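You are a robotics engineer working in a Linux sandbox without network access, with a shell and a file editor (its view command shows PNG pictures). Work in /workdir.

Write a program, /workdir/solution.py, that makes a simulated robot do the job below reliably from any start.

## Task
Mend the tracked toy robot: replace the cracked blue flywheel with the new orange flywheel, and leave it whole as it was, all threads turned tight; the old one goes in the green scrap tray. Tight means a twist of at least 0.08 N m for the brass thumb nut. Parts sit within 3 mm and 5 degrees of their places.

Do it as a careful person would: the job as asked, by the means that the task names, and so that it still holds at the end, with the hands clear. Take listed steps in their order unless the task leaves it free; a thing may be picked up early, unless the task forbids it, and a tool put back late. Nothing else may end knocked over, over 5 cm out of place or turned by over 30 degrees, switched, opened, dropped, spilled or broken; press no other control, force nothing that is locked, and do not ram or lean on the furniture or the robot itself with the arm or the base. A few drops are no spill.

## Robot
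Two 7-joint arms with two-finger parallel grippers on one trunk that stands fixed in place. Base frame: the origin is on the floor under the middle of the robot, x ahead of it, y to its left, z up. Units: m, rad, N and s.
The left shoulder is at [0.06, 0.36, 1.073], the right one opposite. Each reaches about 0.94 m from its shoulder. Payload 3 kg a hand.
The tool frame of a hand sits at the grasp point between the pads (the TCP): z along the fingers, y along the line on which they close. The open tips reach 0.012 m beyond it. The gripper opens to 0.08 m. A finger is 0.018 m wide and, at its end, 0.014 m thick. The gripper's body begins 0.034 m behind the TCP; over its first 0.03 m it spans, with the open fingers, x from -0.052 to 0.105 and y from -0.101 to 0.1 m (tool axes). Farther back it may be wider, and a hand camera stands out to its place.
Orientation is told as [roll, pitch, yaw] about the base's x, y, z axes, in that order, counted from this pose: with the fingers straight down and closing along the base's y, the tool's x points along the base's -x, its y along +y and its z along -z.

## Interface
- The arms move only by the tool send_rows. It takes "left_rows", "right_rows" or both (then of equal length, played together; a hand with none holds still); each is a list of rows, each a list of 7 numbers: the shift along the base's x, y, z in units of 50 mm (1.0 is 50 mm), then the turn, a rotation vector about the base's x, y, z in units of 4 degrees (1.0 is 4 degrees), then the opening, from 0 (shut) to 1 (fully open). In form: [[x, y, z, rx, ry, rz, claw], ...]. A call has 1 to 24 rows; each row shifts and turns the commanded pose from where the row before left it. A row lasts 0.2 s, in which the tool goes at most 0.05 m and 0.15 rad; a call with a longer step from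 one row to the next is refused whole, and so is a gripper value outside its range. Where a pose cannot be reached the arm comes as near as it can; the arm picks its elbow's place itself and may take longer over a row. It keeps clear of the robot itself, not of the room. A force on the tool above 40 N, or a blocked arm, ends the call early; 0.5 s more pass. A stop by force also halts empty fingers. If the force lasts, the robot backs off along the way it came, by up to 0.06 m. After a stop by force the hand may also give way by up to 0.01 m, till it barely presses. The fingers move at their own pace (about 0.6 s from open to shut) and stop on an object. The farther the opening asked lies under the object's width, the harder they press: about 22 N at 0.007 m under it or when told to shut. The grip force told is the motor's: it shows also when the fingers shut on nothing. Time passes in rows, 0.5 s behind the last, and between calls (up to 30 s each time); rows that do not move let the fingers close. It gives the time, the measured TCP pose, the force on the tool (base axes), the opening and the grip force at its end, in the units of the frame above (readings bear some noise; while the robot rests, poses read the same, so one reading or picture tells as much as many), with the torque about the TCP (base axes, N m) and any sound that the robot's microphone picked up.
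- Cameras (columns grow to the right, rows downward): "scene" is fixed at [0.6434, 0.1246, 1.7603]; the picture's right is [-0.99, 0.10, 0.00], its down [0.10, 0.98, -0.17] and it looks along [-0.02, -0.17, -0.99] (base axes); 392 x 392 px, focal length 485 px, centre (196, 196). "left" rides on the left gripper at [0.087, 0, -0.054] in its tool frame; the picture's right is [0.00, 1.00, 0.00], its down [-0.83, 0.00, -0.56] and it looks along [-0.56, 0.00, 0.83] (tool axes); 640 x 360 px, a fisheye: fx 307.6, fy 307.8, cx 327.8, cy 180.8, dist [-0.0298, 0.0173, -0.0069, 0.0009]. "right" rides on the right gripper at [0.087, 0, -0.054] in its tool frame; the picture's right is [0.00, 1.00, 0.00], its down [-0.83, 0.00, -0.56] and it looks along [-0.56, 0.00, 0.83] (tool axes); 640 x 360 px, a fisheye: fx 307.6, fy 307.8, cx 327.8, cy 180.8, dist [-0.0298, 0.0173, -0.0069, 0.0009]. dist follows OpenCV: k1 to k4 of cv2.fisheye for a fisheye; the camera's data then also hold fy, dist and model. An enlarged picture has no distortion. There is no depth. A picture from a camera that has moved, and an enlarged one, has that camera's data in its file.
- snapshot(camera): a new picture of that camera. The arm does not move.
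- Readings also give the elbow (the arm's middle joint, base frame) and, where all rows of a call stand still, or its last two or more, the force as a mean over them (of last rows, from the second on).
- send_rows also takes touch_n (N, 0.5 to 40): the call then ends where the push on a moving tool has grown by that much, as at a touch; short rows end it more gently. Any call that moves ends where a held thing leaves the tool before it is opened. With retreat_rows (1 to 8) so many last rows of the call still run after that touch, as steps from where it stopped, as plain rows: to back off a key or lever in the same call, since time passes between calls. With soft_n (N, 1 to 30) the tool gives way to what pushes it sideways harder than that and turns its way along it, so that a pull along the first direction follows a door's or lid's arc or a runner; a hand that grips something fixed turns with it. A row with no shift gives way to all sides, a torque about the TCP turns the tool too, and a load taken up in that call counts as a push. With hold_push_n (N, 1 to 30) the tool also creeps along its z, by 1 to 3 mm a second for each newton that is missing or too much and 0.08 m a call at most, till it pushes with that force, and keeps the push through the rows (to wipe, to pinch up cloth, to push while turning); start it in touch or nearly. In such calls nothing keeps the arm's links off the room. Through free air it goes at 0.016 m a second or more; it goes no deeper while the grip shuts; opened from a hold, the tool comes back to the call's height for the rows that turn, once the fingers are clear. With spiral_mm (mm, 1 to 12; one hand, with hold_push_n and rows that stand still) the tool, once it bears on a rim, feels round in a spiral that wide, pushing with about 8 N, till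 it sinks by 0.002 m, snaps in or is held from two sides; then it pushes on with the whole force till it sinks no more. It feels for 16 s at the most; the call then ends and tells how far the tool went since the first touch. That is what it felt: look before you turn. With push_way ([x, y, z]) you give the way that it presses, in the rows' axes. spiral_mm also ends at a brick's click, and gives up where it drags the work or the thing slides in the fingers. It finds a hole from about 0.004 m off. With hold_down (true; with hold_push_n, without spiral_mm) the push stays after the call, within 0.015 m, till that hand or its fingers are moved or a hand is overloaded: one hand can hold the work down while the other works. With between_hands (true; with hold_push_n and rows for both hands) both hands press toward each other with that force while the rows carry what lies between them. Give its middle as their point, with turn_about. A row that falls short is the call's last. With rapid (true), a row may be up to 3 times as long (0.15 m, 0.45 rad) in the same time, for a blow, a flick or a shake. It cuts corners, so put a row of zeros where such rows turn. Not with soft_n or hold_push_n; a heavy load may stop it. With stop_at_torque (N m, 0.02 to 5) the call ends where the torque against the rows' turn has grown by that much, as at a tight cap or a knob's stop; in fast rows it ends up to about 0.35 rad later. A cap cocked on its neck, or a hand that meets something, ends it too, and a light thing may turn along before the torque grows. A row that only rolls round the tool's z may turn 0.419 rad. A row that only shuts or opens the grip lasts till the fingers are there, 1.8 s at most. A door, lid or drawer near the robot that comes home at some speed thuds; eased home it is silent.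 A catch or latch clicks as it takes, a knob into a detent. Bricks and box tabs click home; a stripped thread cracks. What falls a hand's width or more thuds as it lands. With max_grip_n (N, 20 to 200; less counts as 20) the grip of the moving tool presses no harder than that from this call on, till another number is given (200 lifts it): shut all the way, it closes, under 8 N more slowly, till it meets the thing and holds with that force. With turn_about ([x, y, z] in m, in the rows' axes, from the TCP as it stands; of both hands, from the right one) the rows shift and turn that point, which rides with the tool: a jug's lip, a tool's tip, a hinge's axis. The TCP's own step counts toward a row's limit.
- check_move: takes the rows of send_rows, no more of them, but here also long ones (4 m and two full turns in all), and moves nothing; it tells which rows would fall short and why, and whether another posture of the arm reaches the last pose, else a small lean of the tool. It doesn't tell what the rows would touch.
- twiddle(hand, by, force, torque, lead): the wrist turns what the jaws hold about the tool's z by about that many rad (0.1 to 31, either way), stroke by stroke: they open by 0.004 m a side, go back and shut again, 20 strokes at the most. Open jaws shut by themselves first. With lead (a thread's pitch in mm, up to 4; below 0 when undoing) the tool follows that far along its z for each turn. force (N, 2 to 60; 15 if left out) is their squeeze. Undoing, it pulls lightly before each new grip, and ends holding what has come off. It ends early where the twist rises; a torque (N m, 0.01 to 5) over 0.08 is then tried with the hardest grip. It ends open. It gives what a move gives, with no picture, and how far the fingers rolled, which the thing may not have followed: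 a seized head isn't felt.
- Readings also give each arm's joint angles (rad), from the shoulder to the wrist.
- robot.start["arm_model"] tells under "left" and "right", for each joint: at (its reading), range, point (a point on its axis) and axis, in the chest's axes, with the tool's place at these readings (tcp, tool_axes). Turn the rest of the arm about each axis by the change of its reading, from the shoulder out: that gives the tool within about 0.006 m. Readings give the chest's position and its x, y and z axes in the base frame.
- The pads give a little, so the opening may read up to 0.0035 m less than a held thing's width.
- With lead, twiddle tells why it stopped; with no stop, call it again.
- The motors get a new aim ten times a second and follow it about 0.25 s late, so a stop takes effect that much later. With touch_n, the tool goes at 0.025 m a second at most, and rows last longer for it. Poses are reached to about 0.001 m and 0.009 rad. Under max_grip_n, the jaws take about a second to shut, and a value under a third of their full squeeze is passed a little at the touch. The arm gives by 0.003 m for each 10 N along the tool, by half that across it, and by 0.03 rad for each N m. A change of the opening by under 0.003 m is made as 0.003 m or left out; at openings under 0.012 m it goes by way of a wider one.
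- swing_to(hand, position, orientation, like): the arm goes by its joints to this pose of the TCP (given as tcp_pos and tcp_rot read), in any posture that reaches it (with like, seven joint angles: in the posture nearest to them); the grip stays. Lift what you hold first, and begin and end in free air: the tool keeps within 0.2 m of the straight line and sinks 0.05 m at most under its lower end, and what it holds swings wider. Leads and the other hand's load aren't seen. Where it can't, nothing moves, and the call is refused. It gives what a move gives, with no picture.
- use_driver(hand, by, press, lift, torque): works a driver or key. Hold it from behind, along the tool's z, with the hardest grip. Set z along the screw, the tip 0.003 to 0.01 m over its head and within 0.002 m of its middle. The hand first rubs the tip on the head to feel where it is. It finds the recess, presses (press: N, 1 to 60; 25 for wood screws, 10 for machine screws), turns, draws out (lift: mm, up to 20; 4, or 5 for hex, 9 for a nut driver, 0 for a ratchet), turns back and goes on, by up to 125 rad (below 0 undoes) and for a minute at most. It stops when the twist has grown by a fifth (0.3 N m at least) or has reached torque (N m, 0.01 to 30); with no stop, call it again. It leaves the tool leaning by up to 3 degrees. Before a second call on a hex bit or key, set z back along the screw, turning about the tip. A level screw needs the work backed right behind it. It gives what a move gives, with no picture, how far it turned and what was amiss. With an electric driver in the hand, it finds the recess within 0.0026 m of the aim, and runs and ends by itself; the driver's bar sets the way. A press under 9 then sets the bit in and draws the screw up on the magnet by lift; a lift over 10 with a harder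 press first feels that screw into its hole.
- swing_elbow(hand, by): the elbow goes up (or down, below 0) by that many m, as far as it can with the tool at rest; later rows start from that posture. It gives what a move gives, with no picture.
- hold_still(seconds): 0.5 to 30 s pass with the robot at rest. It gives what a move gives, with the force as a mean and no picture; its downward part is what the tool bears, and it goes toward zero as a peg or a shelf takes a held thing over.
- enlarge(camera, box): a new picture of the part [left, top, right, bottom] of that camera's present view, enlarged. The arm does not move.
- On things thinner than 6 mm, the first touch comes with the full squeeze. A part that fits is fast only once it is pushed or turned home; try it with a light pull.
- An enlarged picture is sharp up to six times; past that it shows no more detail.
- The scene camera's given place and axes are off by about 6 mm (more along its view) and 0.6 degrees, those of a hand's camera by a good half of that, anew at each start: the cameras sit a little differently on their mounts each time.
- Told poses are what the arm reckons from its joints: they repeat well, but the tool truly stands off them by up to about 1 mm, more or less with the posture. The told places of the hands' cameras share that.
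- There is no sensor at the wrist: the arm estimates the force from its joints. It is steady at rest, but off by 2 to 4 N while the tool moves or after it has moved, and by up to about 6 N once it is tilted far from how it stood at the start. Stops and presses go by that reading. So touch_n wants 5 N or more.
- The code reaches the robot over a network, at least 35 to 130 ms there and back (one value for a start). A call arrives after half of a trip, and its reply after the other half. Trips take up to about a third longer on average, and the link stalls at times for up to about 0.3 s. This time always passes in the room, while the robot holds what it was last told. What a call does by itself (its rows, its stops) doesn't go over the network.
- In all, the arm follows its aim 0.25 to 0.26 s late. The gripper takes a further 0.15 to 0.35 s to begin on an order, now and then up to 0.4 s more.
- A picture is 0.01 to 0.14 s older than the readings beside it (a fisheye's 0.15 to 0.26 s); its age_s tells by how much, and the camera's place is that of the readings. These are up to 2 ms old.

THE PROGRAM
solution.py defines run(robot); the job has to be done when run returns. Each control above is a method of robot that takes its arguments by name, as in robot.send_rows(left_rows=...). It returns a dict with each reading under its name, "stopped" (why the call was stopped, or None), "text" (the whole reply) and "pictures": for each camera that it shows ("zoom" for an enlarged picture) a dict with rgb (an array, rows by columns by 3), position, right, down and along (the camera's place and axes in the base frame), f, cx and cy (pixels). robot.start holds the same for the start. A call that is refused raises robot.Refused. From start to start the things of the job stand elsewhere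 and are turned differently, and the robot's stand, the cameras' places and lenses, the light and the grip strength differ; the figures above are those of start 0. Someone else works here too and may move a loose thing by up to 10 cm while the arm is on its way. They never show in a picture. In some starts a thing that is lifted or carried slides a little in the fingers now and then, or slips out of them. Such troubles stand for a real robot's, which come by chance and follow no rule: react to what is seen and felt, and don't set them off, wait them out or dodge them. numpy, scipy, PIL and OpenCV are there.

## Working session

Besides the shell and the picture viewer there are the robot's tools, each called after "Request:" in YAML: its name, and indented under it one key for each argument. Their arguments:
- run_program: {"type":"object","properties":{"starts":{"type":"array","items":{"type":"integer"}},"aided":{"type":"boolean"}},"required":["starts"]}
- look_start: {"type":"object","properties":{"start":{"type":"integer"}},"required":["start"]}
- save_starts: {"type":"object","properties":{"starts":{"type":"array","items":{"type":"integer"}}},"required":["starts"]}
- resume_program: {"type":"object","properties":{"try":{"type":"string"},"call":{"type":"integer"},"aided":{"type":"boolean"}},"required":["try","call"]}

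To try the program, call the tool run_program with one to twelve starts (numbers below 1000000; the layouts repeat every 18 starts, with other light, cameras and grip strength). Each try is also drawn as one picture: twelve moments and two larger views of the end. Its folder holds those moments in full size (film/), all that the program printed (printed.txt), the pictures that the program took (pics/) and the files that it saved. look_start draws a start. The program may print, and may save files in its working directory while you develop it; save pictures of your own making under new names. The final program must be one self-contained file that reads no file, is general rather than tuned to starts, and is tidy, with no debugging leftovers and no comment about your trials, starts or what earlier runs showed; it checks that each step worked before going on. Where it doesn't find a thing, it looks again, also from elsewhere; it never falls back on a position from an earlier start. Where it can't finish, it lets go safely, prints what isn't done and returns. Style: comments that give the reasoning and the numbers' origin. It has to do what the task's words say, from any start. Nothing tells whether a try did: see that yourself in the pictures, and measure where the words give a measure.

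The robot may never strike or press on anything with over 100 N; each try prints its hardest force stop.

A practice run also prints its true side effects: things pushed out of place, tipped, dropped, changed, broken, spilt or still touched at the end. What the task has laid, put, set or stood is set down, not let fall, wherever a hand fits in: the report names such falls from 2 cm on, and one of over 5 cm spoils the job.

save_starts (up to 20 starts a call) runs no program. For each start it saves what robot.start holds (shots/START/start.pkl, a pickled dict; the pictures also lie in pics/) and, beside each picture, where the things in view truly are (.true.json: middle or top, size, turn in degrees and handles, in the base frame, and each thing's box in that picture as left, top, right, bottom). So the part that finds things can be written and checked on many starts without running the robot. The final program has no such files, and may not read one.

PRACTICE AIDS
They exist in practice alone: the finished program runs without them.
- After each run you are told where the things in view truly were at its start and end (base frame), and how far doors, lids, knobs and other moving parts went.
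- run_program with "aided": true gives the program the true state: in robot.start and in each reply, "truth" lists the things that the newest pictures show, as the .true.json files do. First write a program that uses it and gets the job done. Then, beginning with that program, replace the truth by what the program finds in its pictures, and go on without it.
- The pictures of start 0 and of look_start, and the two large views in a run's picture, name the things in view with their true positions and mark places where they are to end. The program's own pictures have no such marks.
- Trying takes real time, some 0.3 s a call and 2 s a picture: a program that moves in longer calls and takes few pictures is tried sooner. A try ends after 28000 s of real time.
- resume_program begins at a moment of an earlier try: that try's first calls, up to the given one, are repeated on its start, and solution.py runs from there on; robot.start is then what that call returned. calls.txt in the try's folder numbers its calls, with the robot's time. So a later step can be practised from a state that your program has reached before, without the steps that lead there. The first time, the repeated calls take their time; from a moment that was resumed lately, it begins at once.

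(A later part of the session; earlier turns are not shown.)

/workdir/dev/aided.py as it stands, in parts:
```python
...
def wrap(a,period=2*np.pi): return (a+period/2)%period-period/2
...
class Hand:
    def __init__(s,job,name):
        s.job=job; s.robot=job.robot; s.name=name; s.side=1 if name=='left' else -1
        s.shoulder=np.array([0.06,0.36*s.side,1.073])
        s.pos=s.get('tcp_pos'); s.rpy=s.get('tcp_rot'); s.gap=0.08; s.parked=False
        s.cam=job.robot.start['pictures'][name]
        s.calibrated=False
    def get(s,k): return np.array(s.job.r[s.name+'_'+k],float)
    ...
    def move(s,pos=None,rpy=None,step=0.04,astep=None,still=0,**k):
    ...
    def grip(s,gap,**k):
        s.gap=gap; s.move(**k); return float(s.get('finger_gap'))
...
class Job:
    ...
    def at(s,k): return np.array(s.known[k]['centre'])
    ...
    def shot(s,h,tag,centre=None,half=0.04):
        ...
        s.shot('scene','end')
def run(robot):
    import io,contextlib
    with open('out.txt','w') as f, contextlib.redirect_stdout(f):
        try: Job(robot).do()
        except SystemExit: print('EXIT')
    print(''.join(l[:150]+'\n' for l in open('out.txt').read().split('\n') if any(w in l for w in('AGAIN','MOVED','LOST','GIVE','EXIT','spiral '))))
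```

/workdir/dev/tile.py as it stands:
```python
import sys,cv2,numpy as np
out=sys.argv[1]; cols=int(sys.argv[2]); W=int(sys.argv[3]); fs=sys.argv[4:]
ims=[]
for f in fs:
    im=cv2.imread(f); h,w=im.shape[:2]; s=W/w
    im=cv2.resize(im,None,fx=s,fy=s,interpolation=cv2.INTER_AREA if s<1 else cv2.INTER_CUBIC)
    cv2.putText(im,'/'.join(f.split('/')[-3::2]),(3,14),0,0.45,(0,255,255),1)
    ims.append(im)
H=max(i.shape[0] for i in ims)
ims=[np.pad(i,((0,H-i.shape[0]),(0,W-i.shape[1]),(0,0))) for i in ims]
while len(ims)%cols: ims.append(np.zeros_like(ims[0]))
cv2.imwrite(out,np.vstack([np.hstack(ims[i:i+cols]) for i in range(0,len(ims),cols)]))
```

Request:
run_program:
  starts: [2,3,4,5,6,7]
  aided: true

```text
start 2: the program ran to its end; ended at 393 s after 300 calls; force stops 0; side effects: none; picture: runs/014_start2/film.png
truly, at the start (base frame, m): tracked toy robot middle [0.537, 0.091, 0.833], turned -145.0 degrees; orange flywheel middle [0.513, 0.21, 0.805], turned 144.0 degrees; brass thumb nut middle [0.54, 0.093, 0.863], turned -145.0 degrees; cracked blue flywheel middle [0.54, 0.093, 0.851], turned -145.0 degrees; green scrap tray top [0.59, -0.08, 0.804], turned -87.0 degrees; green scrap tray middle [0.59, -0.08, 0.813], turned -87.0 degrees; blue score dial middle [0.803, -0.119, 0.817], turned to 0.0 degrees (shut 0.0, open 200.0); red score dial middle [0.803, -0.027, 0.817], turned to 0.0 degrees (shut 0.0, open 200.0); trophy cup middle [0.785, 0.1, 0.853], turned -100.0 degrees
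truly, at the end (base frame, m): tracked toy robot middle [0.53, 0.086, 0.833], turned 166.0 degrees; orange flywheel middle [0.535, 0.084, 0.851], turned -14.0 degrees; brass thumb nut middle [0.534, 0.085, 0.863], turned 51.0 degrees; cracked blue flywheel middle [0.589, -0.08, 0.809], turned -117.0 degrees; green scrap tray top [0.59, -0.08, 0.804], turned -87.0 degrees
truly, parts that move: blue score dial turns from 0 (shut) to 200 (open) degrees: 0 at the start, 0 to 0 on the way, 0 at the end; red score dial turns from 0 (shut) to 200 (open) degrees: 0 at the start, 0 to 0 on the way, 0 at the end; white flipper toy robot rear wheels turns from 0 (shut) to 360 (open) degrees: -0 at the start, -0 to -0 on the way, -0 at the end; white flipper toy robot front wheels turns from 0 (shut) to 360 (open) degrees: -0 at the start, -0 to -0 on the way, -0 at the end; grey scoop of the white robot turns from 0 (shut) to 70 (open) degrees: -0 at the start, -0 to -0 on the way, -0 at the end

start 3: the program ran to its end; ended at 429 s after 306 calls; force stops 0; side effects: none; picture: runs/014_start3/film.png
truly, at the start (base frame, m): tracked toy robot middle [0.718, -0.019, 0.833], turned -178.0 degrees; orange flywheel middle [0.62, 0.113, 0.805], turned 143.0 degrees; brass thumb nut middle [0.722, -0.018, 0.863], turned -178.0 degrees; cracked blue flywheel middle [0.722, -0.019, 0.851], turned -178.0 degrees; green scrap tray top [0.639, -0.153, 0.804], turned 60.0 degrees; green scrap tray middle [0.639, -0.153, 0.813], turned 60.0 degrees; blue armour brick middle [0.841, 0.275, 0.842], turned 10.0 degrees; white flipper toy robot rear wheels middle [0.844, 0.275, 0.811], turned to -0.0 degrees (shut 0.0, open 360.0); white flipper toy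 robot middle [0.881, 0.282, 0.819], turned 10.0 degrees; white flipper toy robot front wheels middle [0.888, 0.283, 0.811], turned to -0.0 degrees (shut 0.0, open 360.0); grey scoop of the white robot middle [0.898, 0.285, 0.824], turned to -0.0 degrees (shut 0.0, open 70.0); blue score dial middle [0.853, -0.269, 0.817], turned to 0.0 degrees (shut 0.0, open 200.0); red score dial middle [0.853, -0.177, 0.817], turned to 0.0 degrees (shut 0.0, open 200.0); trophy cup middle [0.835, -0.05, 0.853], turned -100.0 degrees
truly, at the end (base frame, m): tracked toy robot middle [0.724, -0.011, 0.833], turned 132.0 degrees; orange flywheel middle [0.727, -0.015, 0.851], turned 134.0 degrees; brass thumb nut middle [0.727, -0.015, 0.863], turned 2.0 degrees; cracked blue flywheel middle [0.639, -0.153, 0.809], turned -133.0 degrees; green scrap tray top [0.639, -0.153, 0.804], turned 60.0 degrees
truly, parts that move: white flipper toy robot rear wheels turns from 0 (shut) to 360 (open) degrees: -0 at the start, -0 to -0 on the way, -0 at the end; white flipper toy robot front wheels turns from 0 (shut) to 360 (open) degrees: -0 at the start, -0 to -0 on the way, -0 at the end; grey scoop of the white robot turns from 0 (shut) to 70 (open) degrees: -0 at the start, -0 to -0 on the way, -0 at the end; blue score dial turns from 0 (shut) to 200 (open) degrees: 0 at the start, 0 to 0 on the way, 0 at the end; red score dial turns from 0 (shut) to 200 (open) degrees: 0 at the start, 0 to 0 on the way, 0 at the end; bell plunger slides from 0 (shut) to 6 (open) mm: -0 at the start, -0 to -0 on the way, -0 at the end
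287 spiral left p=[0.7291, -0.0164, 0.8768] r=[0.007, -0.007, -0.657] Fz=8.3 gap=0.0228 gf=20.5 | nut [0.729, -0.016, 0.87] 68.0 1 | toy [0.726, -0.01

start 4: the program ran to its end; ended at 418 s after 303 calls; force stops 0; side effects: none; picture: runs/014_start4/film.png
truly, at the start (base frame, m): tracked toy robot middle [0.717, 0.019, 0.833], turned -132.0 degrees; orange flywheel middle [0.799, 0.185, 0.805], turned -160.0 degrees; brass thumb nut middle [0.72, 0.022, 0.863], turned -132.0 degrees; cracked blue flywheel middle [0.72, 0.022, 0.851], turned -132.0 degrees; green scrap tray top [0.74, -0.13, 0.804], turned -87.0 degrees; green scrap tray middle [0.74, -0.13, 0.813], turned -87.0 degrees
truly, at the end (base frame, m): tracked toy robot middle [0.714, 0.03, 0.833], turned 144.0 degrees; orange flywheel middle [0.717, 0.027, 0.851], turned 144.0 degrees; brass thumb nut middle [0.717, 0.027, 0.863], turned 25.0 degrees; cracked blue flywheel middle [0.74, -0.13, 0.809], turned -112.0 degrees; green scrap tray top [0.74, -0.13, 0.804], turned -87.0 degrees
truly, parts that move: red score dial turns from 0 (shut) to 200 (open) degrees: 0 at the start, 0 to 0 on the way, 0 at the end; blue score dial turns from 0 (shut) to 200 (open) degrees: 0 at the start, 0 to 0 on the way, 0 at the end; white flipper toy robot rear wheels turns from 0 (shut) to 360 (open) degrees: -0 at the start, -0 to -0 on the way, -0 at the end; white flipper toy robot front wheels turns from 0 (shut) to 360 (open) degrees: -0 at the start, -0 to -0 on the way, -0 at the end; grey scoop of the white robot turns from 0 (shut) to 70 (open) degrees: -0 at the start, -0 to -0 on the way, -0 at the end
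288 spiral left p=[0.7279, 0.0311, 0.8776] r=[0.007, -0.007, -1.224] Fz=7.3 gap=0.0227 gf=25.8 | nut [0.728, 0.032, 0.869] 126.0 0 | toy [0.727, 0.027

start 5: the program ran to its end; ended at 410 s after 303 calls; force stops 0; side effects: none; picture: runs/014_start5/film.png
truly, at the start (base frame, m): tracked toy robot middle [0.646, 0.035, 0.833], turned -145.0 degrees; orange flywheel middle [0.766, 0.016, 0.805], turned -61.0 degrees; brass thumb nut middle [0.65, 0.038, 0.863], turned -145.0 degrees; cracked blue flywheel middle [0.65, 0.038, 0.851], turned -145.0 degrees; green scrap tray top [0.69, -0.13, 0.804], turned -87.0 degrees; green scrap tray middle [0.69, -0.13, 0.813], turned -87.0 degrees; blue armour brick middle [0.89, 0.375, 0.842], turned 10.0 degrees; trophy cup middle [0.885, 0.05, 0.853], turned -100.0 degrees
truly, at the end (base frame, m): tracked toy robot middle [0.637, 0.036, 0.833], turned 151.0 degrees; orange flywheel middle [0.642, 0.034, 0.851], turned -31.0 degrees; brass thumb nut middle [0.641, 0.034, 0.863], turned 51.0 degrees; cracked blue flywheel middle [0.689, -0.13, 0.809], turned -132.0 degrees; green scrap tray top [0.69, -0.13, 0.804], turned -87.0 degrees
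truly, parts that move: red score dial turns from 0 (shut) to 200 (open) degrees: 0 at the start, 0 to 0 on the way, 0 at the end; blue score dial turns from 0 (shut) to 200 (open) degrees: 0 at the start, 0 to 0 on the way, 0 at the end; white flipper toy robot rear wheels turns from 0 (shut) to 360 (open) degrees: -0 at the start, -0 to -0 on the way, -0 at the end; white flipper toy robot front wheels turns from 0 (shut) to 360 (open) degrees: -0 at the start, -0 to -0 on the way, -0 at the end; grey scoop of the white robot turns from 0 (shut) to 70 (open) degrees: -0 at the start, -0 to -0 on the way, -0 at the end

start 6: the program ran to its end; ended at 401 s after 309 calls; force stops 0; side effects: none; picture: runs/014_start6/film.png
truly, at the start (base frame, m): tracked toy robot middle [0.595, 0.141, 0.833], turned -159.0 degrees; orange flywheel middle [0.599, 0.27, 0.805], turned -131.0 degrees; brass thumb nut middle [0.6, 0.143, 0.863], turned -159.0 degrees; cracked blue flywheel middle [0.6, 0.143, 0.851], turned -159.0 degrees; green scrap tray top [0.59, -0.08, 0.804], turned -87.0 degrees; green scrap tray middle [0.59, -0.08, 0.813], turned -87.0 degrees; blue armour brick middle [0.79, 0.425, 0.842], turned 10.0 degrees; red score dial middle [0.803, -0.027, 0.817], turned to 0.0 degrees (shut 0.0, open 200.0); blue score dial middle [0.803, -0.118, 0.817], turned to 0.0 degrees (shut 0.0, open 200.0); trophy cup middle [0.785, 0.1, 0.853], turned -100.0 degrees
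truly, at the end (base frame, m): tracked toy robot middle [0.606, 0.154, 0.833], turned 118.0 degrees; orange flywheel middle [0.608, 0.15, 0.851], turned 118.0 degrees; brass thumb nut middle [0.608, 0.15, 0.863], turned 28.0 degrees; cracked blue flywheel middle [0.59, -0.081, 0.809], turned -160.0 degrees; green scrap tray top [0.59, -0.08, 0.804], turned -87.0 degrees
truly, parts that move: red score dial turns from 0 (shut) to 200 (open) degrees: 0 at the start, 0 to 0 on the way, 0 at the end; blue score dial turns from 0 (shut) to 200 (open) degrees: 0 at the start, 0 to 0 on the way, 0 at the end; white flipper toy robot rear wheels turns from 0 (shut) to 360 (open) degrees: -0 at the start, -0 to -0 on the way, -0 at the end; white flipper toy robot front wheels turns from 0 (shut) to 360 (open) degrees: -0 at the start, -0 to -0 on the way, -0 at the end; grey scoop of the white robot turns from 0 (shut) to 70 (open) degrees: -0 at the start, -0 to -0 on the way, -0 at the end

start 7: the program ran to its end; ended at 413 s after 303 calls; force stops 0; side effects: none; picture: runs/014_start7/film.png
truly, at the start (base frame, m): tracked toy robot middle [0.755, 0.016, 0.833], turned -126.0 degrees; orange flywheel middle [0.624, 0.008, 0.805], turned -139.0 degrees; brass thumb nut middle [0.757, 0.02, 0.863], turned -126.0 degrees; cracked blue flywheel middle [0.757, 0.02, 0.851], turned -126.0 degrees; green scrap tray top [0.69, -0.13, 0.804], turned -87.0 degrees; green scrap tray middle [0.69, -0.13, 0.813], turned -87.0 degrees
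truly, at the end (base frame, m): tracked toy robot middle [0.758, 0.03, 0.833], turned 140.0 degrees; orange flywheel middle [0.762, 0.027, 0.851], turned 118.0 degrees; brass thumb nut middle [0.761, 0.027, 0.863], turned 24.0 degrees; cracked blue flywheel middle [0.69, -0.13, 0.809], turned -100.0 degrees; green scrap tray top [0.69, -0.13, 0.804], turned -87.0 degrees
truly, parts that move: red score dial turns from 0 (shut) to 200 (open) degrees: 0 at the start, 0 to 0 on the way, 0 at the end; blue score dial turns from 0 (shut) to 200 (open) degrees: 0 at the start, 0 to 0 on the way, 0 at the end; white flipper toy robot rear wheels turns from 0 (shut) to 360 (open) degrees: -0 at the start, -0 to -0 on the way, -0 at the end; white flipper toy robot front wheels turns from 0 (shut) to 360 (open) degrees: -0 at the start, -0 to -0 on the way, -0 at the end; grey scoop of the white robot turns from 0 (shut) to 70 (open) degrees: -0 at the start, -0 to -0 on the way, -0 at the end
232 MOVED left p=[0.6237, 0.0076, 0.8589] r=[0.0, 0.0, 0.002] Fz=-2.1 gap=0.0619 gf=0.0 | orange [0.581, -0.025, 0.805] -142.0 0
AGAIN moved
285 spiral left p=[0.7619, 0.0175, 0.8781] r=[-0.013, -0.017, 0.122] Fz=6.3 gap=0.0227 gf=32.5 | nut [0.762, 0.018, 0.87] 141.0 2 | toy [0.762, 0.013,
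```

```bash
cd /workdir; for s in 2 7; do echo == $s; cut -c1-260 runs/014_start$s/out.txt; done
```

```text
== 2
57 stroke left p=[0.5406, 0.0935, 0.8727] r=[-0.007, 0.0, 0.993] Fz=16.4 gap=0.0226 gf=40.1 | nut [0.541, 0.093, 0.864] 130.0 0 | toy [0.537, 0.091, 0.833] -145.0 0 | blue [0.54, 0.093, 0.851] -145.0 0
144 stroke left p=[0.5477, 0.0949, 0.8786] r=[-0.004, 0.0, 0.995] Fz=6.6 gap=0.0224 gf=40.2 | nut [0.548, 0.095, 0.869] 131.0 0 | toy [0.545, 0.091, 0.833] -118.0 0 | blue [0.547, 0.094, 0.851] -118.0 0
plan nut (np.float64(2.85), 'left', np.float64(0.0), np.float64(-1.75), np.float64(-1.75), array([0.623, 0.2  , 0.807]))
158 gripped left p=[0.548, 0.0953, 0.8788] r=[0.0, -0.002, -1.749] Fz=0.5 gap=0.0226 gf=39.3 | nut [0.548, 0.095, 0.869] 130.0 0 | toy [0.545, 0.091, 0.833] -118.0 0
160 lifted left p=[0.5473, 0.0948, 0.9088] r=[0.0, -0.002, -1.751] Fz=-1.2 gap=0.0226 gf=40.4 | nut [0.547, 0.094, 0.9] 129.0 0 | toy [0.545, 0.09, 0.833] -118.0 0
162 carried left p=[0.6235, 0.2, 0.9006] r=[0.0, -0.002, -1.751] Fz=0.4 gap=0.0226 gf=39.9 | nut [0.623, 0.2, 0.891] 129.0 0 | toy [0.545, 0.09, 0.833] -118.0 0
165 laid left p=[0.6228, 0.1998, 0.8164] r=[0.0, -0.002, -1.749] Fz=5.6 gap=0.0226 gf=39.7 | nut [0.623, 0.199, 0.807] 129.0 0
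168 left left p=[0.6229, 0.2002, 0.866] r=[0.0, -0.002, -1.749] Fz=-0.4 gap=0.0326 gf=0.1 | nut [0.623, 0.199, 0.807] 129.0 0 | toy [0.545, 0.09, 0.833] -118.0 0
plan blue (np.float64(1.52), 'right', np.float64(0.0), np.float64(0.87), np.float64(0.87), array([ 0.59 , -0.08 ,  0.809]))
206 gripped right p=[0.5488, 0.0951, 0.8591] r=[0.002, 0.0, 0.873] Fz=1.2 gap=0.0458 gf=39.9 | blue [0.548, 0.094, 0.851] -118.0 0 | toy [0.545, 0.09, 0.833] -118.0 0
207 lifted right p=[0.5487, 0.0953, 0.8891] r=[0.004, 0.0, 0.873] Fz=0.0 gap=0.0458 gf=39.9 | blue [0.548, 0.094, 0.881] -118.0 0 | toy [0.545, 0.09, 0.833] -118.0 0
210 carried right p=[0.5899, -0.0788, 0.8991] r=[0.004, 0.0, 0.873] Fz=0.5 gap=0.0458 gf=40.1 | blue [0.589, -0.08, 0.891] -118.0 0 | toy [0.545, 0.09, 0.833] -118.0 0
214 laid right p=[0.591, -0.0792, 0.8169] r=[0.002, 0.0, 0.873] Fz=4.3 gap=0.0458 gf=39.8 | blue [0.59, -0.081, 0.809] -118.0 0
217 left right p=[0.59, -0.0796, 0.8668] r=[0.002, 0.0, 0.873] Fz=0.1 gap=0.056 gf=0.1 | blue [0.589, -0.08, 0.809] -117.0 0 | toy [0.545, 0.09, 0.833] -118.0 0
plan orange (np.float64(1.94), 'left', np.float64(0.0), np.float64(-1.05), np.float64(-2.48), array([0.54711262, 0.09397326, 0.851     ]))
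229 gripped left p=[0.5126, 0.2101, 0.814] r=[0.0, -0.002, -1.047] Fz=1.7 gap=0.0468 gf=40.0 | orange [0.513, 0.21, 0.805] 144.0 0 | toy [0.545, 0.09, 0.833] -118.0 0
231 lifted left p=[0.5125, 0.21, 0.844] r=[0.0, -0.002, -1.047] Fz=0.4 gap=0.0468 gf=40.0 | orange [0.512, 0.21, 0.835] 144.0 0 | toy [0.545, 0.09, 0.833] -118.0 0
235 carried left p=[0.5473, 0.0934, 0.9259] r=[-0.001, 0.0, -2.476] Fz=1.2 gap=0.0468 gf=40.0 | orange [0.547, 0.093, 0.917] 62.0 0 | toy [0.545, 0.09, 0.833] -118.0 0
settle (1, array([0.0002, 0.0002, 0.    ]))
240 try left p=[0.547, 0.0941, 0.8774] r=[-0.004, 0.0, -2.473] Fz=-0.7 gap=0.0468 gf=40.2 | orange [0.547, 0.094, 0.868] 62.0 0 | toy [0.545, 0.09, 0.833] -118.0 0
241 seated left p=[0.5478, 0.094, 0.86] r=[0.0, 0.0, -2.475] Fz=5.6 gap=0.0468 gf=40.3 | orange [0.547, 0.094, 0.851] 62.0 0 | toy [0.545, 0.09, 0.833] -118.0 0
245 mounted left p=[0.547, 0.0945, 0.9045] r=[-0.004, 0.0, -2.48] Fz=0.6 gap=0.0576 gf=0.0 | orange [0.547, 0.094, 0.851] 61.0 0 | toy [0.545, 0.09, 0.833] -118.0 0
plan nut (np.float64(2.74), 'left', np.float64(0.0), np.float64(-1.75), np.float64(-1.75), array([0.547, 0.094, 0.869]))
252 gripped left p=[0.6232, 0.1986, 0.8173] r=[0.0, -0.003, -1.743] Fz=0.3 gap=0.0226 gf=40.1 | nut [0.623, 0.199, 0.807] 129.0 0 | toy [0.545, 0.09, 0.833] -118.0 0
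254 lifted left p=[0.6228, 0.1988, 0.8468] r=[0.0, -0.003, -1.743] Fz=0.0 gap=0.0226 gf=40.0 | nut [0.623, 0.199, 0.837] 129.0 0 | toy [0.545, 0.09, 0.833] -118.0 0
256 carried left p=[0.5468, 0.0939, 0.9007] r=[0.0, -0.001, -1.743] Fz=0.1 gap=0.0226 gf=40.2 | nut [0.547, 0.094, 0.891] 129.0 0 | toy [0.545, 0.09, 0.833] -118.0 0
settle (3, array([ 0.0003, -0.0002,  0.    ]))
262 try left p=[0.5464, 0.0934, 0.8798] r=[0.0, -0.003, -1.743] Fz=0.8 gap=0.0226 gf=39.9 | nut [0.546, 0.094, 0.869] 128.0 0 | toy [0.544, 0.09, 0.834] -118.0 0
265 mounted left p=[0.5459, 0.0934, 0.9246] r=[-0.002, 0.005, -1.743] Fz=0.9 gap=0.0336 gf=0.1 | nut [0.547, 0.094, 0.869] 128.0 0 | toy [0.545, 0.09, 0.833] -118.0 0
277 stroke left p=[0.5463, 0.0914, 0.8774] r=[-0.002, 0.004, 2.574] Fz=1.7 gap=0.0226 gf=39.6 | nut [0.545, 0.092, 0.869] -140.0 0 | toy [0.543, 0.088, 0.834] -125.0 0 | orange [0.546, 0.092, 0.851] 54.0 0
twist [0.17, 0.02, -0.11, 0.16, 0.27, 0.28, 0.19, 0.23, 0.35, 0.32, 0.37, 0.48, 0.17, 0.26, 0.18, 0.2, 0.41, 0.21, 0.17, 0.37] 0.29083333333333333
383 stroke left p=[0.5337, 0.0851, 0.8704] r=[0.0, -0.004, -0.983] Fz=6.3 gap=0.0224 gf=39.8 | nut [0.534, 0.084, 0.863] 51.0 0 | toy [0.53, 0.085, 0.833] 167.0 0 | orange [0.534, 0.084, 0.851] -14.0 0
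== 7
56 stroke left p=[0.758, 0.0169, 0.8732] r=[-0.005, 0.005, 1.049] Fz=5.6 gap=0.0227 gf=32.8 | nut [0.758, 0.018, 0.864] 135.0 0 | toy [0.756, 0.014, 0.834] -123.0 0 | blue [0.758, 0.018, 0.851] -123.0 0
144 stroke left p=[0.7624, 0.018, 0.8791] r=[-0.002, 0.002, 1.051] Fz=4.0 gap=0.0227 gf=33.1 | nut [0.763, 0.019, 0.869] 135.0 0 | toy [0.761, 0.015, 0.833] -110.0 0 | blue [0.763, 0.019, 0.851] -110.0 0
plan nut (np.float64(2.68), 'left', np.float64(0.0), np.float64(0.17), np.float64(-0.35), array([0.674, 0.09 , 0.807]))
161 gripped left p=[0.7623, 0.0191, 0.8804] r=[0.0, 0.005, 0.175] Fz=-0.2 gap=0.0231 gf=32.7 | nut [0.762, 0.019, 0.869] 134.0 0 | toy [0.761, 0.015, 0.833] -110.0 0
163 lifted left p=[0.7624, 0.019, 0.9099] r=[0.0, 0.005, 0.175] Fz=-3.2 gap=0.0231 gf=33.2 | nut [0.762, 0.019, 0.899] 135.0 0 | toy [0.761, 0.015, 0.833] -110.0 0
165 carried left p=[0.6741, 0.0893, 0.9008] r=[-0.004, 0.002, -0.353] Fz=-1.5 gap=0.0231 gf=32.9 | nut [0.674, 0.09, 0.89] 104.0 0 | toy [0.761, 0.015, 0.833] -110.0 0
168.4 EXTRA ["stopped in row 6 (left hand): the force on the tool changed by as much as was asked; the commanded pose now lies on the row's line, as far along as the tool got"]
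STOP left stopped in row 6 (left hand): the force on the tool changed by as much as was asked; the commanded pose now lies on the row's line, as far along as the tool got [0.674 0.09  0.814] [0.6749 0.0912 0.8177] ['right_joint angles: [0.061, -0.681, -0.204, 
168 laid left p=[0.6749, 0.0912, 0.8177] r=[-0.003, 0.002, -0.349] Fz=-0.4 gap=0.0231 gf=32.9 | nut [0.674, 0.091, 0.807] 105.0 0
172 left left p=[0.6744, 0.0911, 0.8695] r=[-0.003, 0.002, -0.349] Fz=-0.4 gap=0.0318 gf=0.0 | nut [0.674, 0.091, 0.807] 105.0 0 | toy [0.761, 0.015, 0.833] -110.0 0
plan blue (np.float64(1.18), 'right', np.float64(0.0), np.float64(0.7), np.float64(0.87), array([ 0.69 , -0.13 ,  0.809]))
211 gripped right p=[0.7619, 0.0191, 0.8594] r=[0.002, 0.0, 0.698] Fz=1.9 gap=0.0469 gf=32.6 | blue [0.763, 0.02, 0.851] -110.0 0 | toy [0.761, 0.015, 0.833] -110.0 0
213 lifted right p=[0.7624, 0.0189, 0.8898] r=[0.002, -0.001, 0.698] Fz=-0.6 gap=0.0469 gf=32.9 | blue [0.763, 0.019, 0.881] -110.0 0 | toy [0.761, 0.015, 0.833] -110.0 0
216 carried right p=[0.6883, -0.1303, 0.8994] r=[0.002, -0.002, 0.871] Fz=-1.8 gap=0.0469 gf=32.8 | blue [0.689, -0.13, 0.892] -100.0 0 | toy [0.761, 0.015, 0.833] -110.0 0
219 laid right p=[0.6909, -0.1299, 0.8169] r=[-0.002, -0.002, 0.871] Fz=5.6 gap=0.0469 gf=32.9 | blue [0.691, -0.129, 0.809] -100.0 0
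223 left right p=[0.69, -0.13, 0.8663] r=[0.0, -0.002, 0.871] Fz=1.1 gap=0.056 gf=0.0 | blue [0.69, -0.13, 0.809] -100.0 0 | toy [0.761, 0.015, 0.833] -110.0 0
plan orange (np.float64(1.83), 'left', np.float64(0.0), np.float64(0.0), np.float64(0.51), array([0.76253909, 0.01922862, 0.851     ]))
232 MOVED left p=[0.6237, 0.0076, 0.8589] r=[0.0, 0.0, 0.002] Fz=-2.1 gap=0.0619 gf=0.0 | orange [0.581, -0.025, 0.805] -142.0 0
AGAIN moved
plan orange (np.float64(1.94), 'left', np.float64(0.0), np.float64(0.0), np.float64(0.56), array([0.76253909, 0.01922862, 0.851     ]))
240 gripped left p=[0.5815, -0.0249, 0.8143] r=[0.0, 0.0, 0.004] Fz=0.5 gap=0.0465 gf=32.7 | orange [0.581, -0.025, 0.805] -142.0 0 | toy [0.761, 0.015, 0.833] -110.0 0
242 lifted left p=[0.5812, -0.0249, 0.8447] r=[0.0, 0.0, 0.004] Fz=-2.8 gap=0.0465 gf=32.9 | orange [0.58, -0.025, 0.835] -142.0 0 | toy [0.761, 0.015, 0.833] -110.0 0
245 carried left p=[0.7624, 0.019, 0.9259] r=[-0.002, 0.002, 0.56] Fz=-2.2 gap=0.0465 gf=32.5 | orange [0.762, 0.02, 0.915] -109.0 0 | toy [0.761, 0.015, 0.833] -110.0 0
settle (0, array([0.0003, 0.0001, 0.    ]))
249 try left p=[0.763, 0.0186, 0.8772] r=[0.002, 0.0, 0.562] Fz=0.2 gap=0.0465 gf=32.7 | orange [0.762, 0.019, 0.868] -110.0 0 | toy [0.761, 0.015, 0.833] -110.0 0
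250 seated left p=[0.7633, 0.0179, 0.8602] r=[0.0, 0.0, 0.562] Fz=3.2 gap=0.0465 gf=33.0 | orange [0.763, 0.018, 0.851] -109.0 0 | toy [0.761, 0.015, 0.833] -109.0 0
254 mounted left p=[0.7633, 0.0181, 0.9052] r=[0.0, 0.0, 0.562] Fz=-3.3 gap=0.0574 gf=0.1 | orange [0.763, 0.018, 0.851] -109.0 0 | toy [0.761, 0.015, 0.833] -109.0 0
plan nut (np.float64(2.49), 'left', np.float64(0.0), np.float64(-0.35), np.float64(0.17), array([0.763, 0.018, 0.869]))
261 gripped left p=[0.6744, 0.0909, 0.8169] r=[0.0, 0.001, -0.345] Fz=-0.7 gap=0.0231 gf=32.7 | nut [0.674, 0.091, 0.807] 105.0 0 | toy [0.761, 0.015, 0.833] -109.0 0
263 lifted left p=[0.6738, 0.0909, 0.8463] r=[0.0, 0.001, -0.345] Fz=-3.2 gap=0.0231 gf=33.2 | nut [0.674, 0.091, 0.837] 105.0 0 | toy [0.761, 0.015, 0.833] -109.0 0
265 carried left p=[0.763, 0.0177, 0.9004] r=[0.003, -0.003, 0.174] Fz=-1.5 gap=0.0231 gf=33.1 | nut [0.763, 0.018, 0.89] 134.0 0 | toy [0.761, 0.015, 0.833] -109.0 0
settle (0, array([-0.0001,  0.    ,  0.    ]))
268 try left p=[0.7631, 0.0177, 0.8837] r=[0.002, -0.005, 0.171] Fz=5.4 gap=0.0231 gf=32.7 | nut [0.763, 0.018, 0.874] 134.0 0 | toy [0.761, 0.015, 0.833] -109.0 0
285.1 EXTRA ['the left tool went since the first touch: [-0.0011, -0.0003, -0.0054]']
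285 spiral left p=[0.7619, 0.0175, 0.8781] r=[-0.013, -0.017, 0.122] Fz=6.3 gap=0.0227 gf=32.5 | nut [0.762, 0.018, 0.87] 141.0 2 | toy [0.762, 0.013, 0.834] -98.0 2
288 mounted left p=[0.7608, 0.0192, 0.9182] r=[-0.011, -0.016, 0.138] Fz=-2.3 gap=0.0336 gf=0.0 | nut [0.764, 0.017, 0.869] 141.0 0 | toy [0.763, 0.013, 0.833] -98.0 0
297 stroke left p=[0.7639, 0.0182, 0.8744] r=[0.002, 0.005, 2.639] Fz=0.8 gap=0.0227 gf=32.9 | nut [0.764, 0.018, 0.869] -131.0 0 | toy [0.763, 0.013, 0.833] -99.0 0 | orange [0.764, 0.018, 0.851] -99.0 0
twist [0.1, 0.12, 0.18, 0.05, -0.05, 0.1, 0.17, -0.05, 0.03, 0.11, -0.03, 0.24, 0.02, 0.11, 0.08, 0.16, 0.21, 0.07, 0.01, 0.14] 0.09583333333333333
403 stroke left p=[0.7623, 0.0255, 0.8692] r=[0.002, 0.0, -0.922] Fz=6.4 gap=0.0227 gf=32.5 | nut [0.762, 0.026, 0.863] 24.0 0 | toy [0.758, 0.029, 0.833] 141.0 0 | orange [0.762, 0.026, 0.851] 83.0 0
```

```bash
cd /workdir; for s in 3 4 5 6; do echo == $s; grep -E "stroke|twist|try|spiral|settle|EXTRA|STOP|seated" runs/014_start$s/out.txt | cut -c1-330; done
```

```text
== 3
43 stroke right p=[0.7236, -0.0161, 0.8713] r=[0.0, 0.002, -2.607] Fz=9.0 gap=0.0228 gf=21.0 | nut [0.723, -0.017, 0.864] 75.0 0 | toy [0.719, -0.018, 0.833] -167.0 0 | blue [0.723, -0.017, 0.851] -168.0 0
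134 stroke right p=[0.7301, -0.0166, 0.8781] r=[0.0, 0.003, -2.602] Fz=6.6 gap=0.0228 gf=21.4 | nut [0.73, -0.017, 0.869] 75.0 0 | toy [0.726, -0.019, 0.833] -158.0 0 | blue [0.731, -0.017, 0.851] -158.0 0
settle (3, array([-0.0002, -0.0002,  0.    ]))
250 try left p=[0.7299, -0.0175, 0.8757] r=[-0.002, 0.0, -0.189] Fz=1.2 gap=0.0471 gf=20.8 | orange [0.731, -0.017, 0.867] -158.0 0 | toy [0.726, -0.019, 0.833] -158.0 0
251.8 EXTRA ["stopped in row 5 (left hand): the force on the tool changed by as much as was asked; the commanded pose now lies on the row's line, as far along as the tool got"]
STOP left stopped in row 5 (left hand): the force on the tool changed by as much as was asked; the commanded pose now lies on the row's line, as far along as the tool got [ 0.73018931 -0.01735708  0.8575    ] [ 0.7302 -0.0173  0.859 ] ['right_joint angles: [-0.134, -0.661, -0.035, 2.613, -0.026, 1.194, -0.155]', 'right_elbow: [-
252 seated left p=[0.7302, -0.0173, 0.859] r=[-0.002, -0.002, -0.189] Fz=1.9 gap=0.0471 gf=20.8 | orange [0.731, -0.017, 0.851] -158.0 0 | toy [0.726, -0.019, 0.833] -158.0 0
settle (0, array([-0.0003, -0.    ,  0.    ]))
270 try left p=[0.7316, -0.0161, 0.8833] r=[0.004, -0.002, -0.703] Fz=9.1 gap=0.0232 gf=21.6 | nut [0.732, -0.016, 0.874] 74.0 0 | toy [0.726, -0.019, 0.833] -158.0 0
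287.0 EXTRA ['the left tool went since the first touch: [-0.0024, -0.0004, -0.0067]']
287 spiral left p=[0.7291, -0.0164, 0.8768] r=[0.007, -0.007, -0.657] Fz=8.3 gap=0.0228 gf=20.5 | nut [0.729, -0.016, 0.87] 68.0 1 | toy [0.726, -0.019, 0.834] -141.0 1
309 stroke right p=[0.7295, -0.016, 0.8776] r=[-0.002, 0.004, -1.033] Fz=3.5 gap=0.0232 gf=21.8 | nut [0.729, -0.016, 0.868] 158.0 0 | toy [0.726, -0.019, 0.833] -143.0 0 | orange [0.729, -0.017, 0.851] -143.0 0
twist [0.09, 0.18, 0.23, 0.06, 0.17, -0.02, 0.09, 0.09, 0.16, 0.17, 0.07, 0.2, 0.19, 0.33, 0.14, 0.13, 0.11, 0.14, 0.18, 0.14] 0.16333333333333333
414 stroke right p=[0.7269, -0.0168, 0.871] r=[-0.005, 0.005, 1.69] Fz=8.3 gap=0.0232 gf=20.9 | nut [0.727, -0.016, 0.863] 2.0 0 | toy [0.724, -0.012, 0.833] 133.0 0 | orange [0.727, -0.015, 0.851] 133.0 0
== 4
56 stroke left p=[0.7208, 0.02, 0.8737] r=[-0.005, -0.002, 1.028] Fz=9.0 gap=0.0227 gf=26.2 | nut [0.722, 0.021, 0.864] 134.0 0 | toy [0.719, 0.018, 0.833] -129.0 0 | blue [0.722, 0.021, 0.851] -129.0 0
145 stroke left p=[0.7284, 0.0299, 0.8796] r=[-0.003, 0.0, 1.03] Fz=5.5 gap=0.0227 gf=25.9 | nut [0.729, 0.03, 0.869] 134.0 0 | toy [0.727, 0.026, 0.833] -111.0 0 | blue [0.728, 0.031, 0.851] -112.0 0
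settle (2, array([0.0001, 0.0002, 0.    ]))
248 try left p=[0.7278, 0.0303, 0.8763] r=[0.005, -0.002, -1.244] Fz=-0.1 gap=0.0463 gf=26.1 | orange [0.728, 0.031, 0.867] -111.0 0 | toy [0.726, 0.027, 0.833] -111.0 0
250 seated left p=[0.7278, 0.0307, 0.8599] r=[0.005, -0.002, -1.244] Fz=3.7 gap=0.0463 gf=25.9 | orange [0.728, 0.031, 0.851] -112.0 0 | toy [0.726, 0.027, 0.833] -111.0 0
settle (3, array([ 0.0005, -0.0003,  0.    ]))
271 try left p=[0.7287, 0.0307, 0.8831] r=[0.002, -0.004, -1.222] Fz=5.2 gap=0.0231 gf=26.2 | nut [0.729, 0.03, 0.873] 134.0 0 | toy [0.726, 0.027, 0.833] -111.0 0
287.5 EXTRA ['the left tool went since the first touch: [-0.0006, 0.0006, -0.0057]']
288 spiral left p=[0.7279, 0.0311, 0.8776] r=[0.007, -0.007, -1.224] Fz=7.3 gap=0.0227 gf=25.8 | nut [0.728, 0.032, 0.869] 126.0 0 | toy [0.727, 0.027, 0.833] -96.0 0
302 stroke left p=[0.7279, 0.0304, 0.8752] r=[-0.002, 0.007, 2.615] Fz=4.6 gap=0.0232 gf=25.8 | nut [0.727, 0.031, 0.869] -144.0 0 | toy [0.726, 0.026, 0.834] -100.0 0 | orange [0.728, 0.03, 0.851] -100.0 0
twist [0.12, -0.01, 0.09, 0.12, 0.23, 0.05, 0.05, 0.13, 0.2, 0.11, 0.13, 0.05, 0.11, 0.19, 0.12, 0.14, 0.14, 0.07, 0.05, 0.11] 0.11833333333333335
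408 stroke left p=[0.7171, 0.0272, 0.8683] r=[0.001, 0.0, -0.947] Fz=6.8 gap=0.023 gf=25.8 | nut [0.718, 0.026, 0.863] 25.0 0 | toy [0.714, 0.029, 0.833] 144.0 0 | orange [0.718, 0.026, 0.851] 144.0 0
== 5
56 stroke left p=[0.65, 0.038, 0.8715] r=[-0.004, -0.002, 1.009] Fz=9.8 gap=0.0227 gf=27.0 | nut [0.65, 0.038, 0.864] 131.0 0 | toy [0.646, 0.035, 0.833] -144.0 0 | blue [0.65, 0.038, 0.851] -145.0 0
149 stroke left p=[0.6492, 0.0356, 0.8781] r=[-0.002, 0.002, 1.007] Fz=5.6 gap=0.0227 gf=27.4 | nut [0.649, 0.035, 0.869] 131.0 0 | toy [0.646, 0.032, 0.833] -131.0 0 | blue [0.65, 0.035, 0.851] -132.0 0
settle (1, array([-0.    , -0.0003,  0.    ]))
252 try left p=[0.6492, 0.0362, 0.8769] r=[0.002, 0.0, -1.744] Fz=-0.3 gap=0.047 gf=26.4 | orange [0.649, 0.036, 0.868] 49.0 0 | toy [0.646, 0.033, 0.833] -131.0 0
254 seated left p=[0.6492, 0.036, 0.8599] r=[0.002, 0.0, -1.744] Fz=3.1 gap=0.047 gf=27.1 | orange [0.649, 0.036, 0.851] 49.0 0 | toy [0.646, 0.033, 0.833] -131.0 0
settle (3, array([ 0.0003, -0.0005,  0.    ]))
276 try left p=[0.6488, 0.0351, 0.8805] r=[-0.001, -0.002, -2.618] Fz=-1.2 gap=0.0228 gf=27.0 | nut [0.649, 0.036, 0.871] 130.0 0 | toy [0.646, 0.033, 0.833] -131.0 0
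292 stroke left p=[0.6489, 0.0347, 0.879] r=[-0.002, 0.004, 2.569] Fz=4.2 gap=0.0227 gf=26.8 | nut [0.649, 0.035, 0.869] -139.0 0 | toy [0.646, 0.032, 0.833] -134.0 0 | orange [0.649, 0.035, 0.851] 47.0 0
twist [0.12, 0.16, 0.11, 0.19, 0.29, 0.25, 0.14, 0.11, 0.09, 0.27, 0.16, 0.2, 0.17, 0.21, 0.05, 0.14, 0.21, 0.18, 0.15, 0.16] 0.1658333333333333
400 stroke left p=[0.6414, 0.0335, 0.8705] r=[0.0, -0.003, -0.995] Fz=3.6 gap=0.0227 gf=26.7 | nut [0.641, 0.034, 0.863] 51.0 0 | toy [0.638, 0.036, 0.833] 151.0 0 | orange [0.642, 0.034, 0.851] -30.0 0
== 6
55 stroke left p=[0.5996, 0.1431, 0.8738] r=[-0.005, 0.002, 1.126] Fz=11.8 gap=0.0226 gf=31.8 | nut [0.6, 0.143, 0.864] 109.0 0 | toy [0.596, 0.142, 0.833] -159.0 0 | blue [0.6, 0.143, 0.851] -159.0 0
140 stroke left p=[0.6003, 0.1426, 0.8792] r=[-0.007, 0.0, 1.126] Fz=3.2 gap=0.0226 gf=32.0 | nut [0.6, 0.143, 0.869] 109.0 0 | toy [0.596, 0.142, 0.833] -160.0 0 | blue [0.6, 0.143, 0.851] -160.0 0
214.6 EXTRA ["stopped in row 6 (right hand): the force on the tool changed by as much as was asked; the commanded pose now lies on the row's line, as far along as the tool got"]
STOP right stopped in row 6 (right hand): the force on the tool changed by as much as was asked; the commanded pose now lies on the row's line, as far along as the tool got [ 0.59  -0.08   0.815] [ 0.5913 -0.0795  0.8182] ['right_joint angles: [0.22, 0.56, 0.264, 2.016, -0.248, 0.597, -0.225]', 'right_elbow: [0.2849, -0.288, 1.2
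settle (3, array([0.    , 0.0002, 0.    ]))
241 try left p=[0.5999, 0.1425, 0.8756] r=[-0.003, 0.002, -2.079] Fz=-2.6 gap=0.0462 gf=31.8 | orange [0.6, 0.143, 0.867] -160.0 0 | toy [0.596, 0.141, 0.833] -160.0 0
242 seated left p=[0.6005, 0.1425, 0.8594] r=[-0.003, 0.002, -2.077] Fz=2.5 gap=0.0462 gf=32.0 | orange [0.601, 0.143, 0.851] -160.0 0 | toy [0.596, 0.141, 0.833] -160.0 0
settle (3, array([-0.0005, -0.0005,  0.    ]))
271 try right p=[0.6003, 0.1426, 0.8793] r=[0.0, 0.0, 1.914] Fz=2.1 gap=0.0232 gf=32.2 | nut [0.6, 0.143, 0.87] 110.0 0 | toy [0.596, 0.141, 0.834] -160.0 0
288 stroke left p=[0.5994, 0.1437, 0.8795] r=[-0.007, 0.003, 2.688] Fz=5.1 gap=0.0226 gf=31.7 | nut [0.601, 0.144, 0.869] -160.0 0 | toy [0.596, 0.142, 0.834] -162.0 0 | orange [0.601, 0.144, 0.851] -162.0 0
twist [0.3, 0.17, 0.56, 0.45, 0.38, 0.27, 0.2, 0.13, 0.31, 0.19, 0.27, 0.12, 0.31, 0.2, 0.3, 0.4, 0.24, 0.42, 0.26, 0.4] 0.285
391 stroke left p=[0.6092, 0.1465, 0.8708] r=[0.0, 0.002, -0.875] Fz=3.1 gap=0.0226 gf=32.4 | nut [0.608, 0.148, 0.863] 28.0 0 | toy [0.606, 0.152, 0.833] 119.0 0 | orange [0.608, 0.148, 0.851] 119.0 0
```

```bash
cd /workdir/runs/014_start7; python3 -c "
import json
for l in open('log.jsonl'):
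    e=json.loads(l)
    if e['n']>58: print(e['n'],e['tag'],e.get('tcp'),e.get('rot'),[(k,e['truth'][k]['yaw']) for k in ('toy','orange','nut')])
"; tail -75 calls.txt | cut -c1-150; ls p0[67]*.png | tail -6; python3 ../../dev/tile.py ../../dev/t.png 3 500 $(ls p0*.png | tail -6)
```

```text
59 stroke [0.7623, 0.0209, 0.8737] [0.004, 0.005, 1.068] [('toy', -101.0), ('orange', -101.0), ('nut', 48.0)]
60 stroke [0.7623, 0.024, 0.8713] [0.002, 0.003, 1.065] [('toy', -106.0), ('orange', -106.0), ('nut', -42.0)]
61 done_screw [0.7612, 0.0258, 0.9143] [0.0, 0.004, 1.067] [('toy', 140.0), ('orange', 118.0), ('nut', 24.0)]
62 end None None [('toy', 140.0), ('orange', 118.0), ('nut', 24.0)]
229 313.7 s send_rows
230 314.9 s send_rows
231 315.7 s send_rows
232 318.7 s send_rows
233 319.5 s send_rows
234 320.6 s send_rows
235 323.6 s send_rows
236 324.4 s send_rows
237 324.5 s enlarge
238 325.9 s send_rows
239 326.7 s send_rows
240 329.7 s send_rows
241 330.5 s send_rows
242 331.7 s send_rows
243 334.7 s send_rows
244 335.4 s send_rows
245 336.8 s send_rows
246 337.6 s send_rows
247 340.6 s send_rows
248 341.4 s send_rows
249 342.6 s send_rows
250 345.6 s send_rows
251 346.4 s send_rows
252 347.5 s send_rows
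253 348.3 s send_rows
254 351.3 s send_rows
255 352.1 s send_rows
256 353.1 s send_rows
257 356.1 s send_rows
258 356.9 s send_rows
259 356.9 s enlarge
260 358.2 s send_rows
261 358.9 s send_rows
262 361.9 s send_rows
263 363.5 s send_rows
264 365.2 s send_rows
265 368.2 s send_rows
266 369.0 s send_rows
267 370.0 s send_rows
268 371.0 s send_rows
269 373.9 s send_rows
270 375.5 s send_rows
271 377.4 s send_rows
272 380.6 s send_rows
273 381.4 s send_rows
274 382.5 s send_rows
275 383.3 s send_rows
276 384.3 s send_rows
277 385.3 s send_rows
278 386.3 s send_rows
279 387.3 s send_rows
280 388.4 s send_rows
281 389.4 s send_rows
282 390.3 s send_rows
283 391.3 s send_rows
284 392.3 s send_rows
285 393.3 s send_rows
286 394.3 s send_rows
287 395.3 s send_rows
288 396.3 s send_rows
289 397.2 s send_rows
290 398.3 s send_rows
291 399.3 s send_rows
292 400.3 s send_rows
293 401.3 s send_rows
294 402.3 s send_rows
295 403.3 s send_rows
296 404.1 s send_rows
297 405.0 s send_rows
298 406.6 s send_rows
299 408.0 s send_rows
300 408.1 s enlarge
301 409.1 s send_rows
302 412.6 s send_rows
303 412.7 s snapshot
p060.png
p061.png
p062.png
```

View /workdir/dev/t.png

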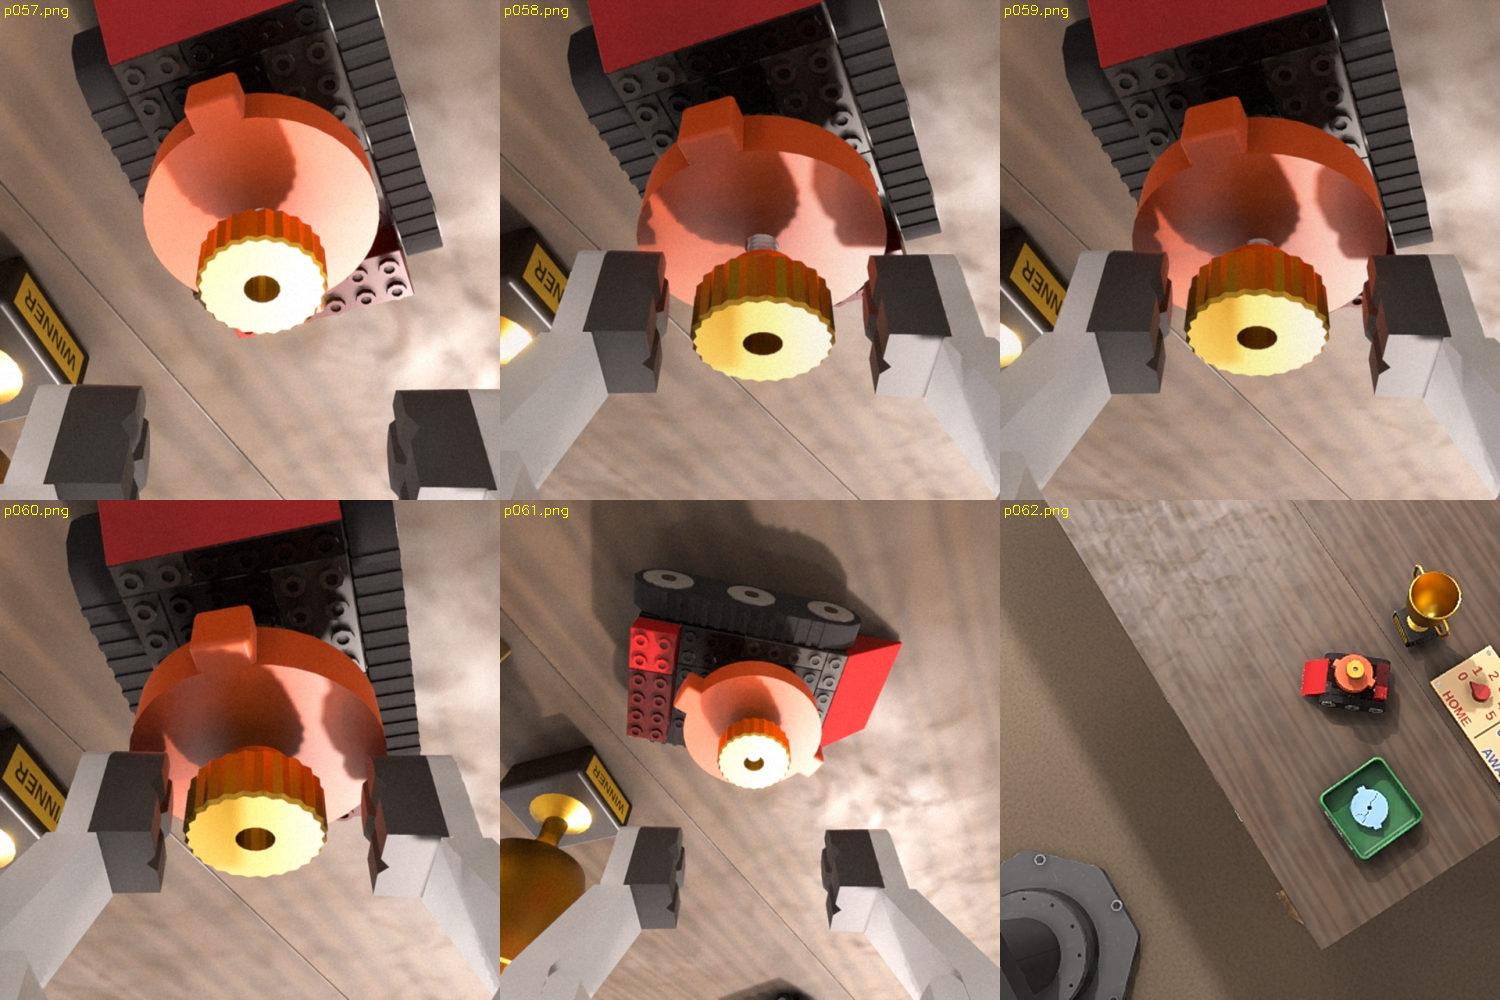

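```bash
cd /workdir; python3 - <<'E'
s=open('dev/aided.py').read()
base=s[:s.index('def run(robot)')].replace("s.cam=job.robot.start['pictures'][name]","s.cam={'f':308,'cx':328,'cy':181}")
open('dev/xbase.py','w').write(base)
E
cat > dev/x.py <<'E'
def run(robot):
    j=Job(robot); h=j.hands[0]; h.gap=0.036; j.shot(h,'x')
    def say(t):
        k=j.known
        print(t,'z',h.get('tcp_pos')[2],'yaw',h.get('tcp_rot')[2],'F',h.get('force'),'M',h.get('moment')[2],'toy',k['toy']['centre'],k['toy']['yaw'],'or',k['orange']['yaw'],'nut',k['nut']['yaw'],k['nut']['centre'][2])
    y0=h.rpy[2]; c=j.at('nut'); say('begin')
    h.move(c+0.0105*UP); h.grip(0); say('grip'); h.move(h.pos-0.003*UP); say('push')
    for k in range(3): h.move(rpy=h.rpy-[0,0,np.pi/2]); say('turn')
    h.grip(0.036); say('open'); h.move(c+0.0105*UP); h.move(rpy=[0,0,y0]); say('back')
    h.grip(0); say('grip'); h.move(h.pos-0.007*UP); say('push')
    for k in range(8): h.move(rpy=h.rpy-[0,0,0.1],still=2); say('turn')
    h.grip(0.036); say('open'); h.move(c+0.04*UP); say('up')
    yaw=wrap(j.yaw('orange')-y0,np.pi)+y0
    h.gap=0.062; h.move(rpy=[0,0,yaw]); c=j.at('orange'); h.move(c+0.010*UP,step=0.005); say('at wheel'); h.grip(0,max_grip_n=20); h.move(h.pos-0.003*UP); say('grip')
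    for k in range(4): h.move(rpy=h.rpy-[0,0,0.1],still=2); say('wheel')
    h.grip(0.062); h.move(h.pos+0.05*UP); say('end')
E
cat dev/xbase.py dev/x.py > solution.py
```

```text
(no output)
```

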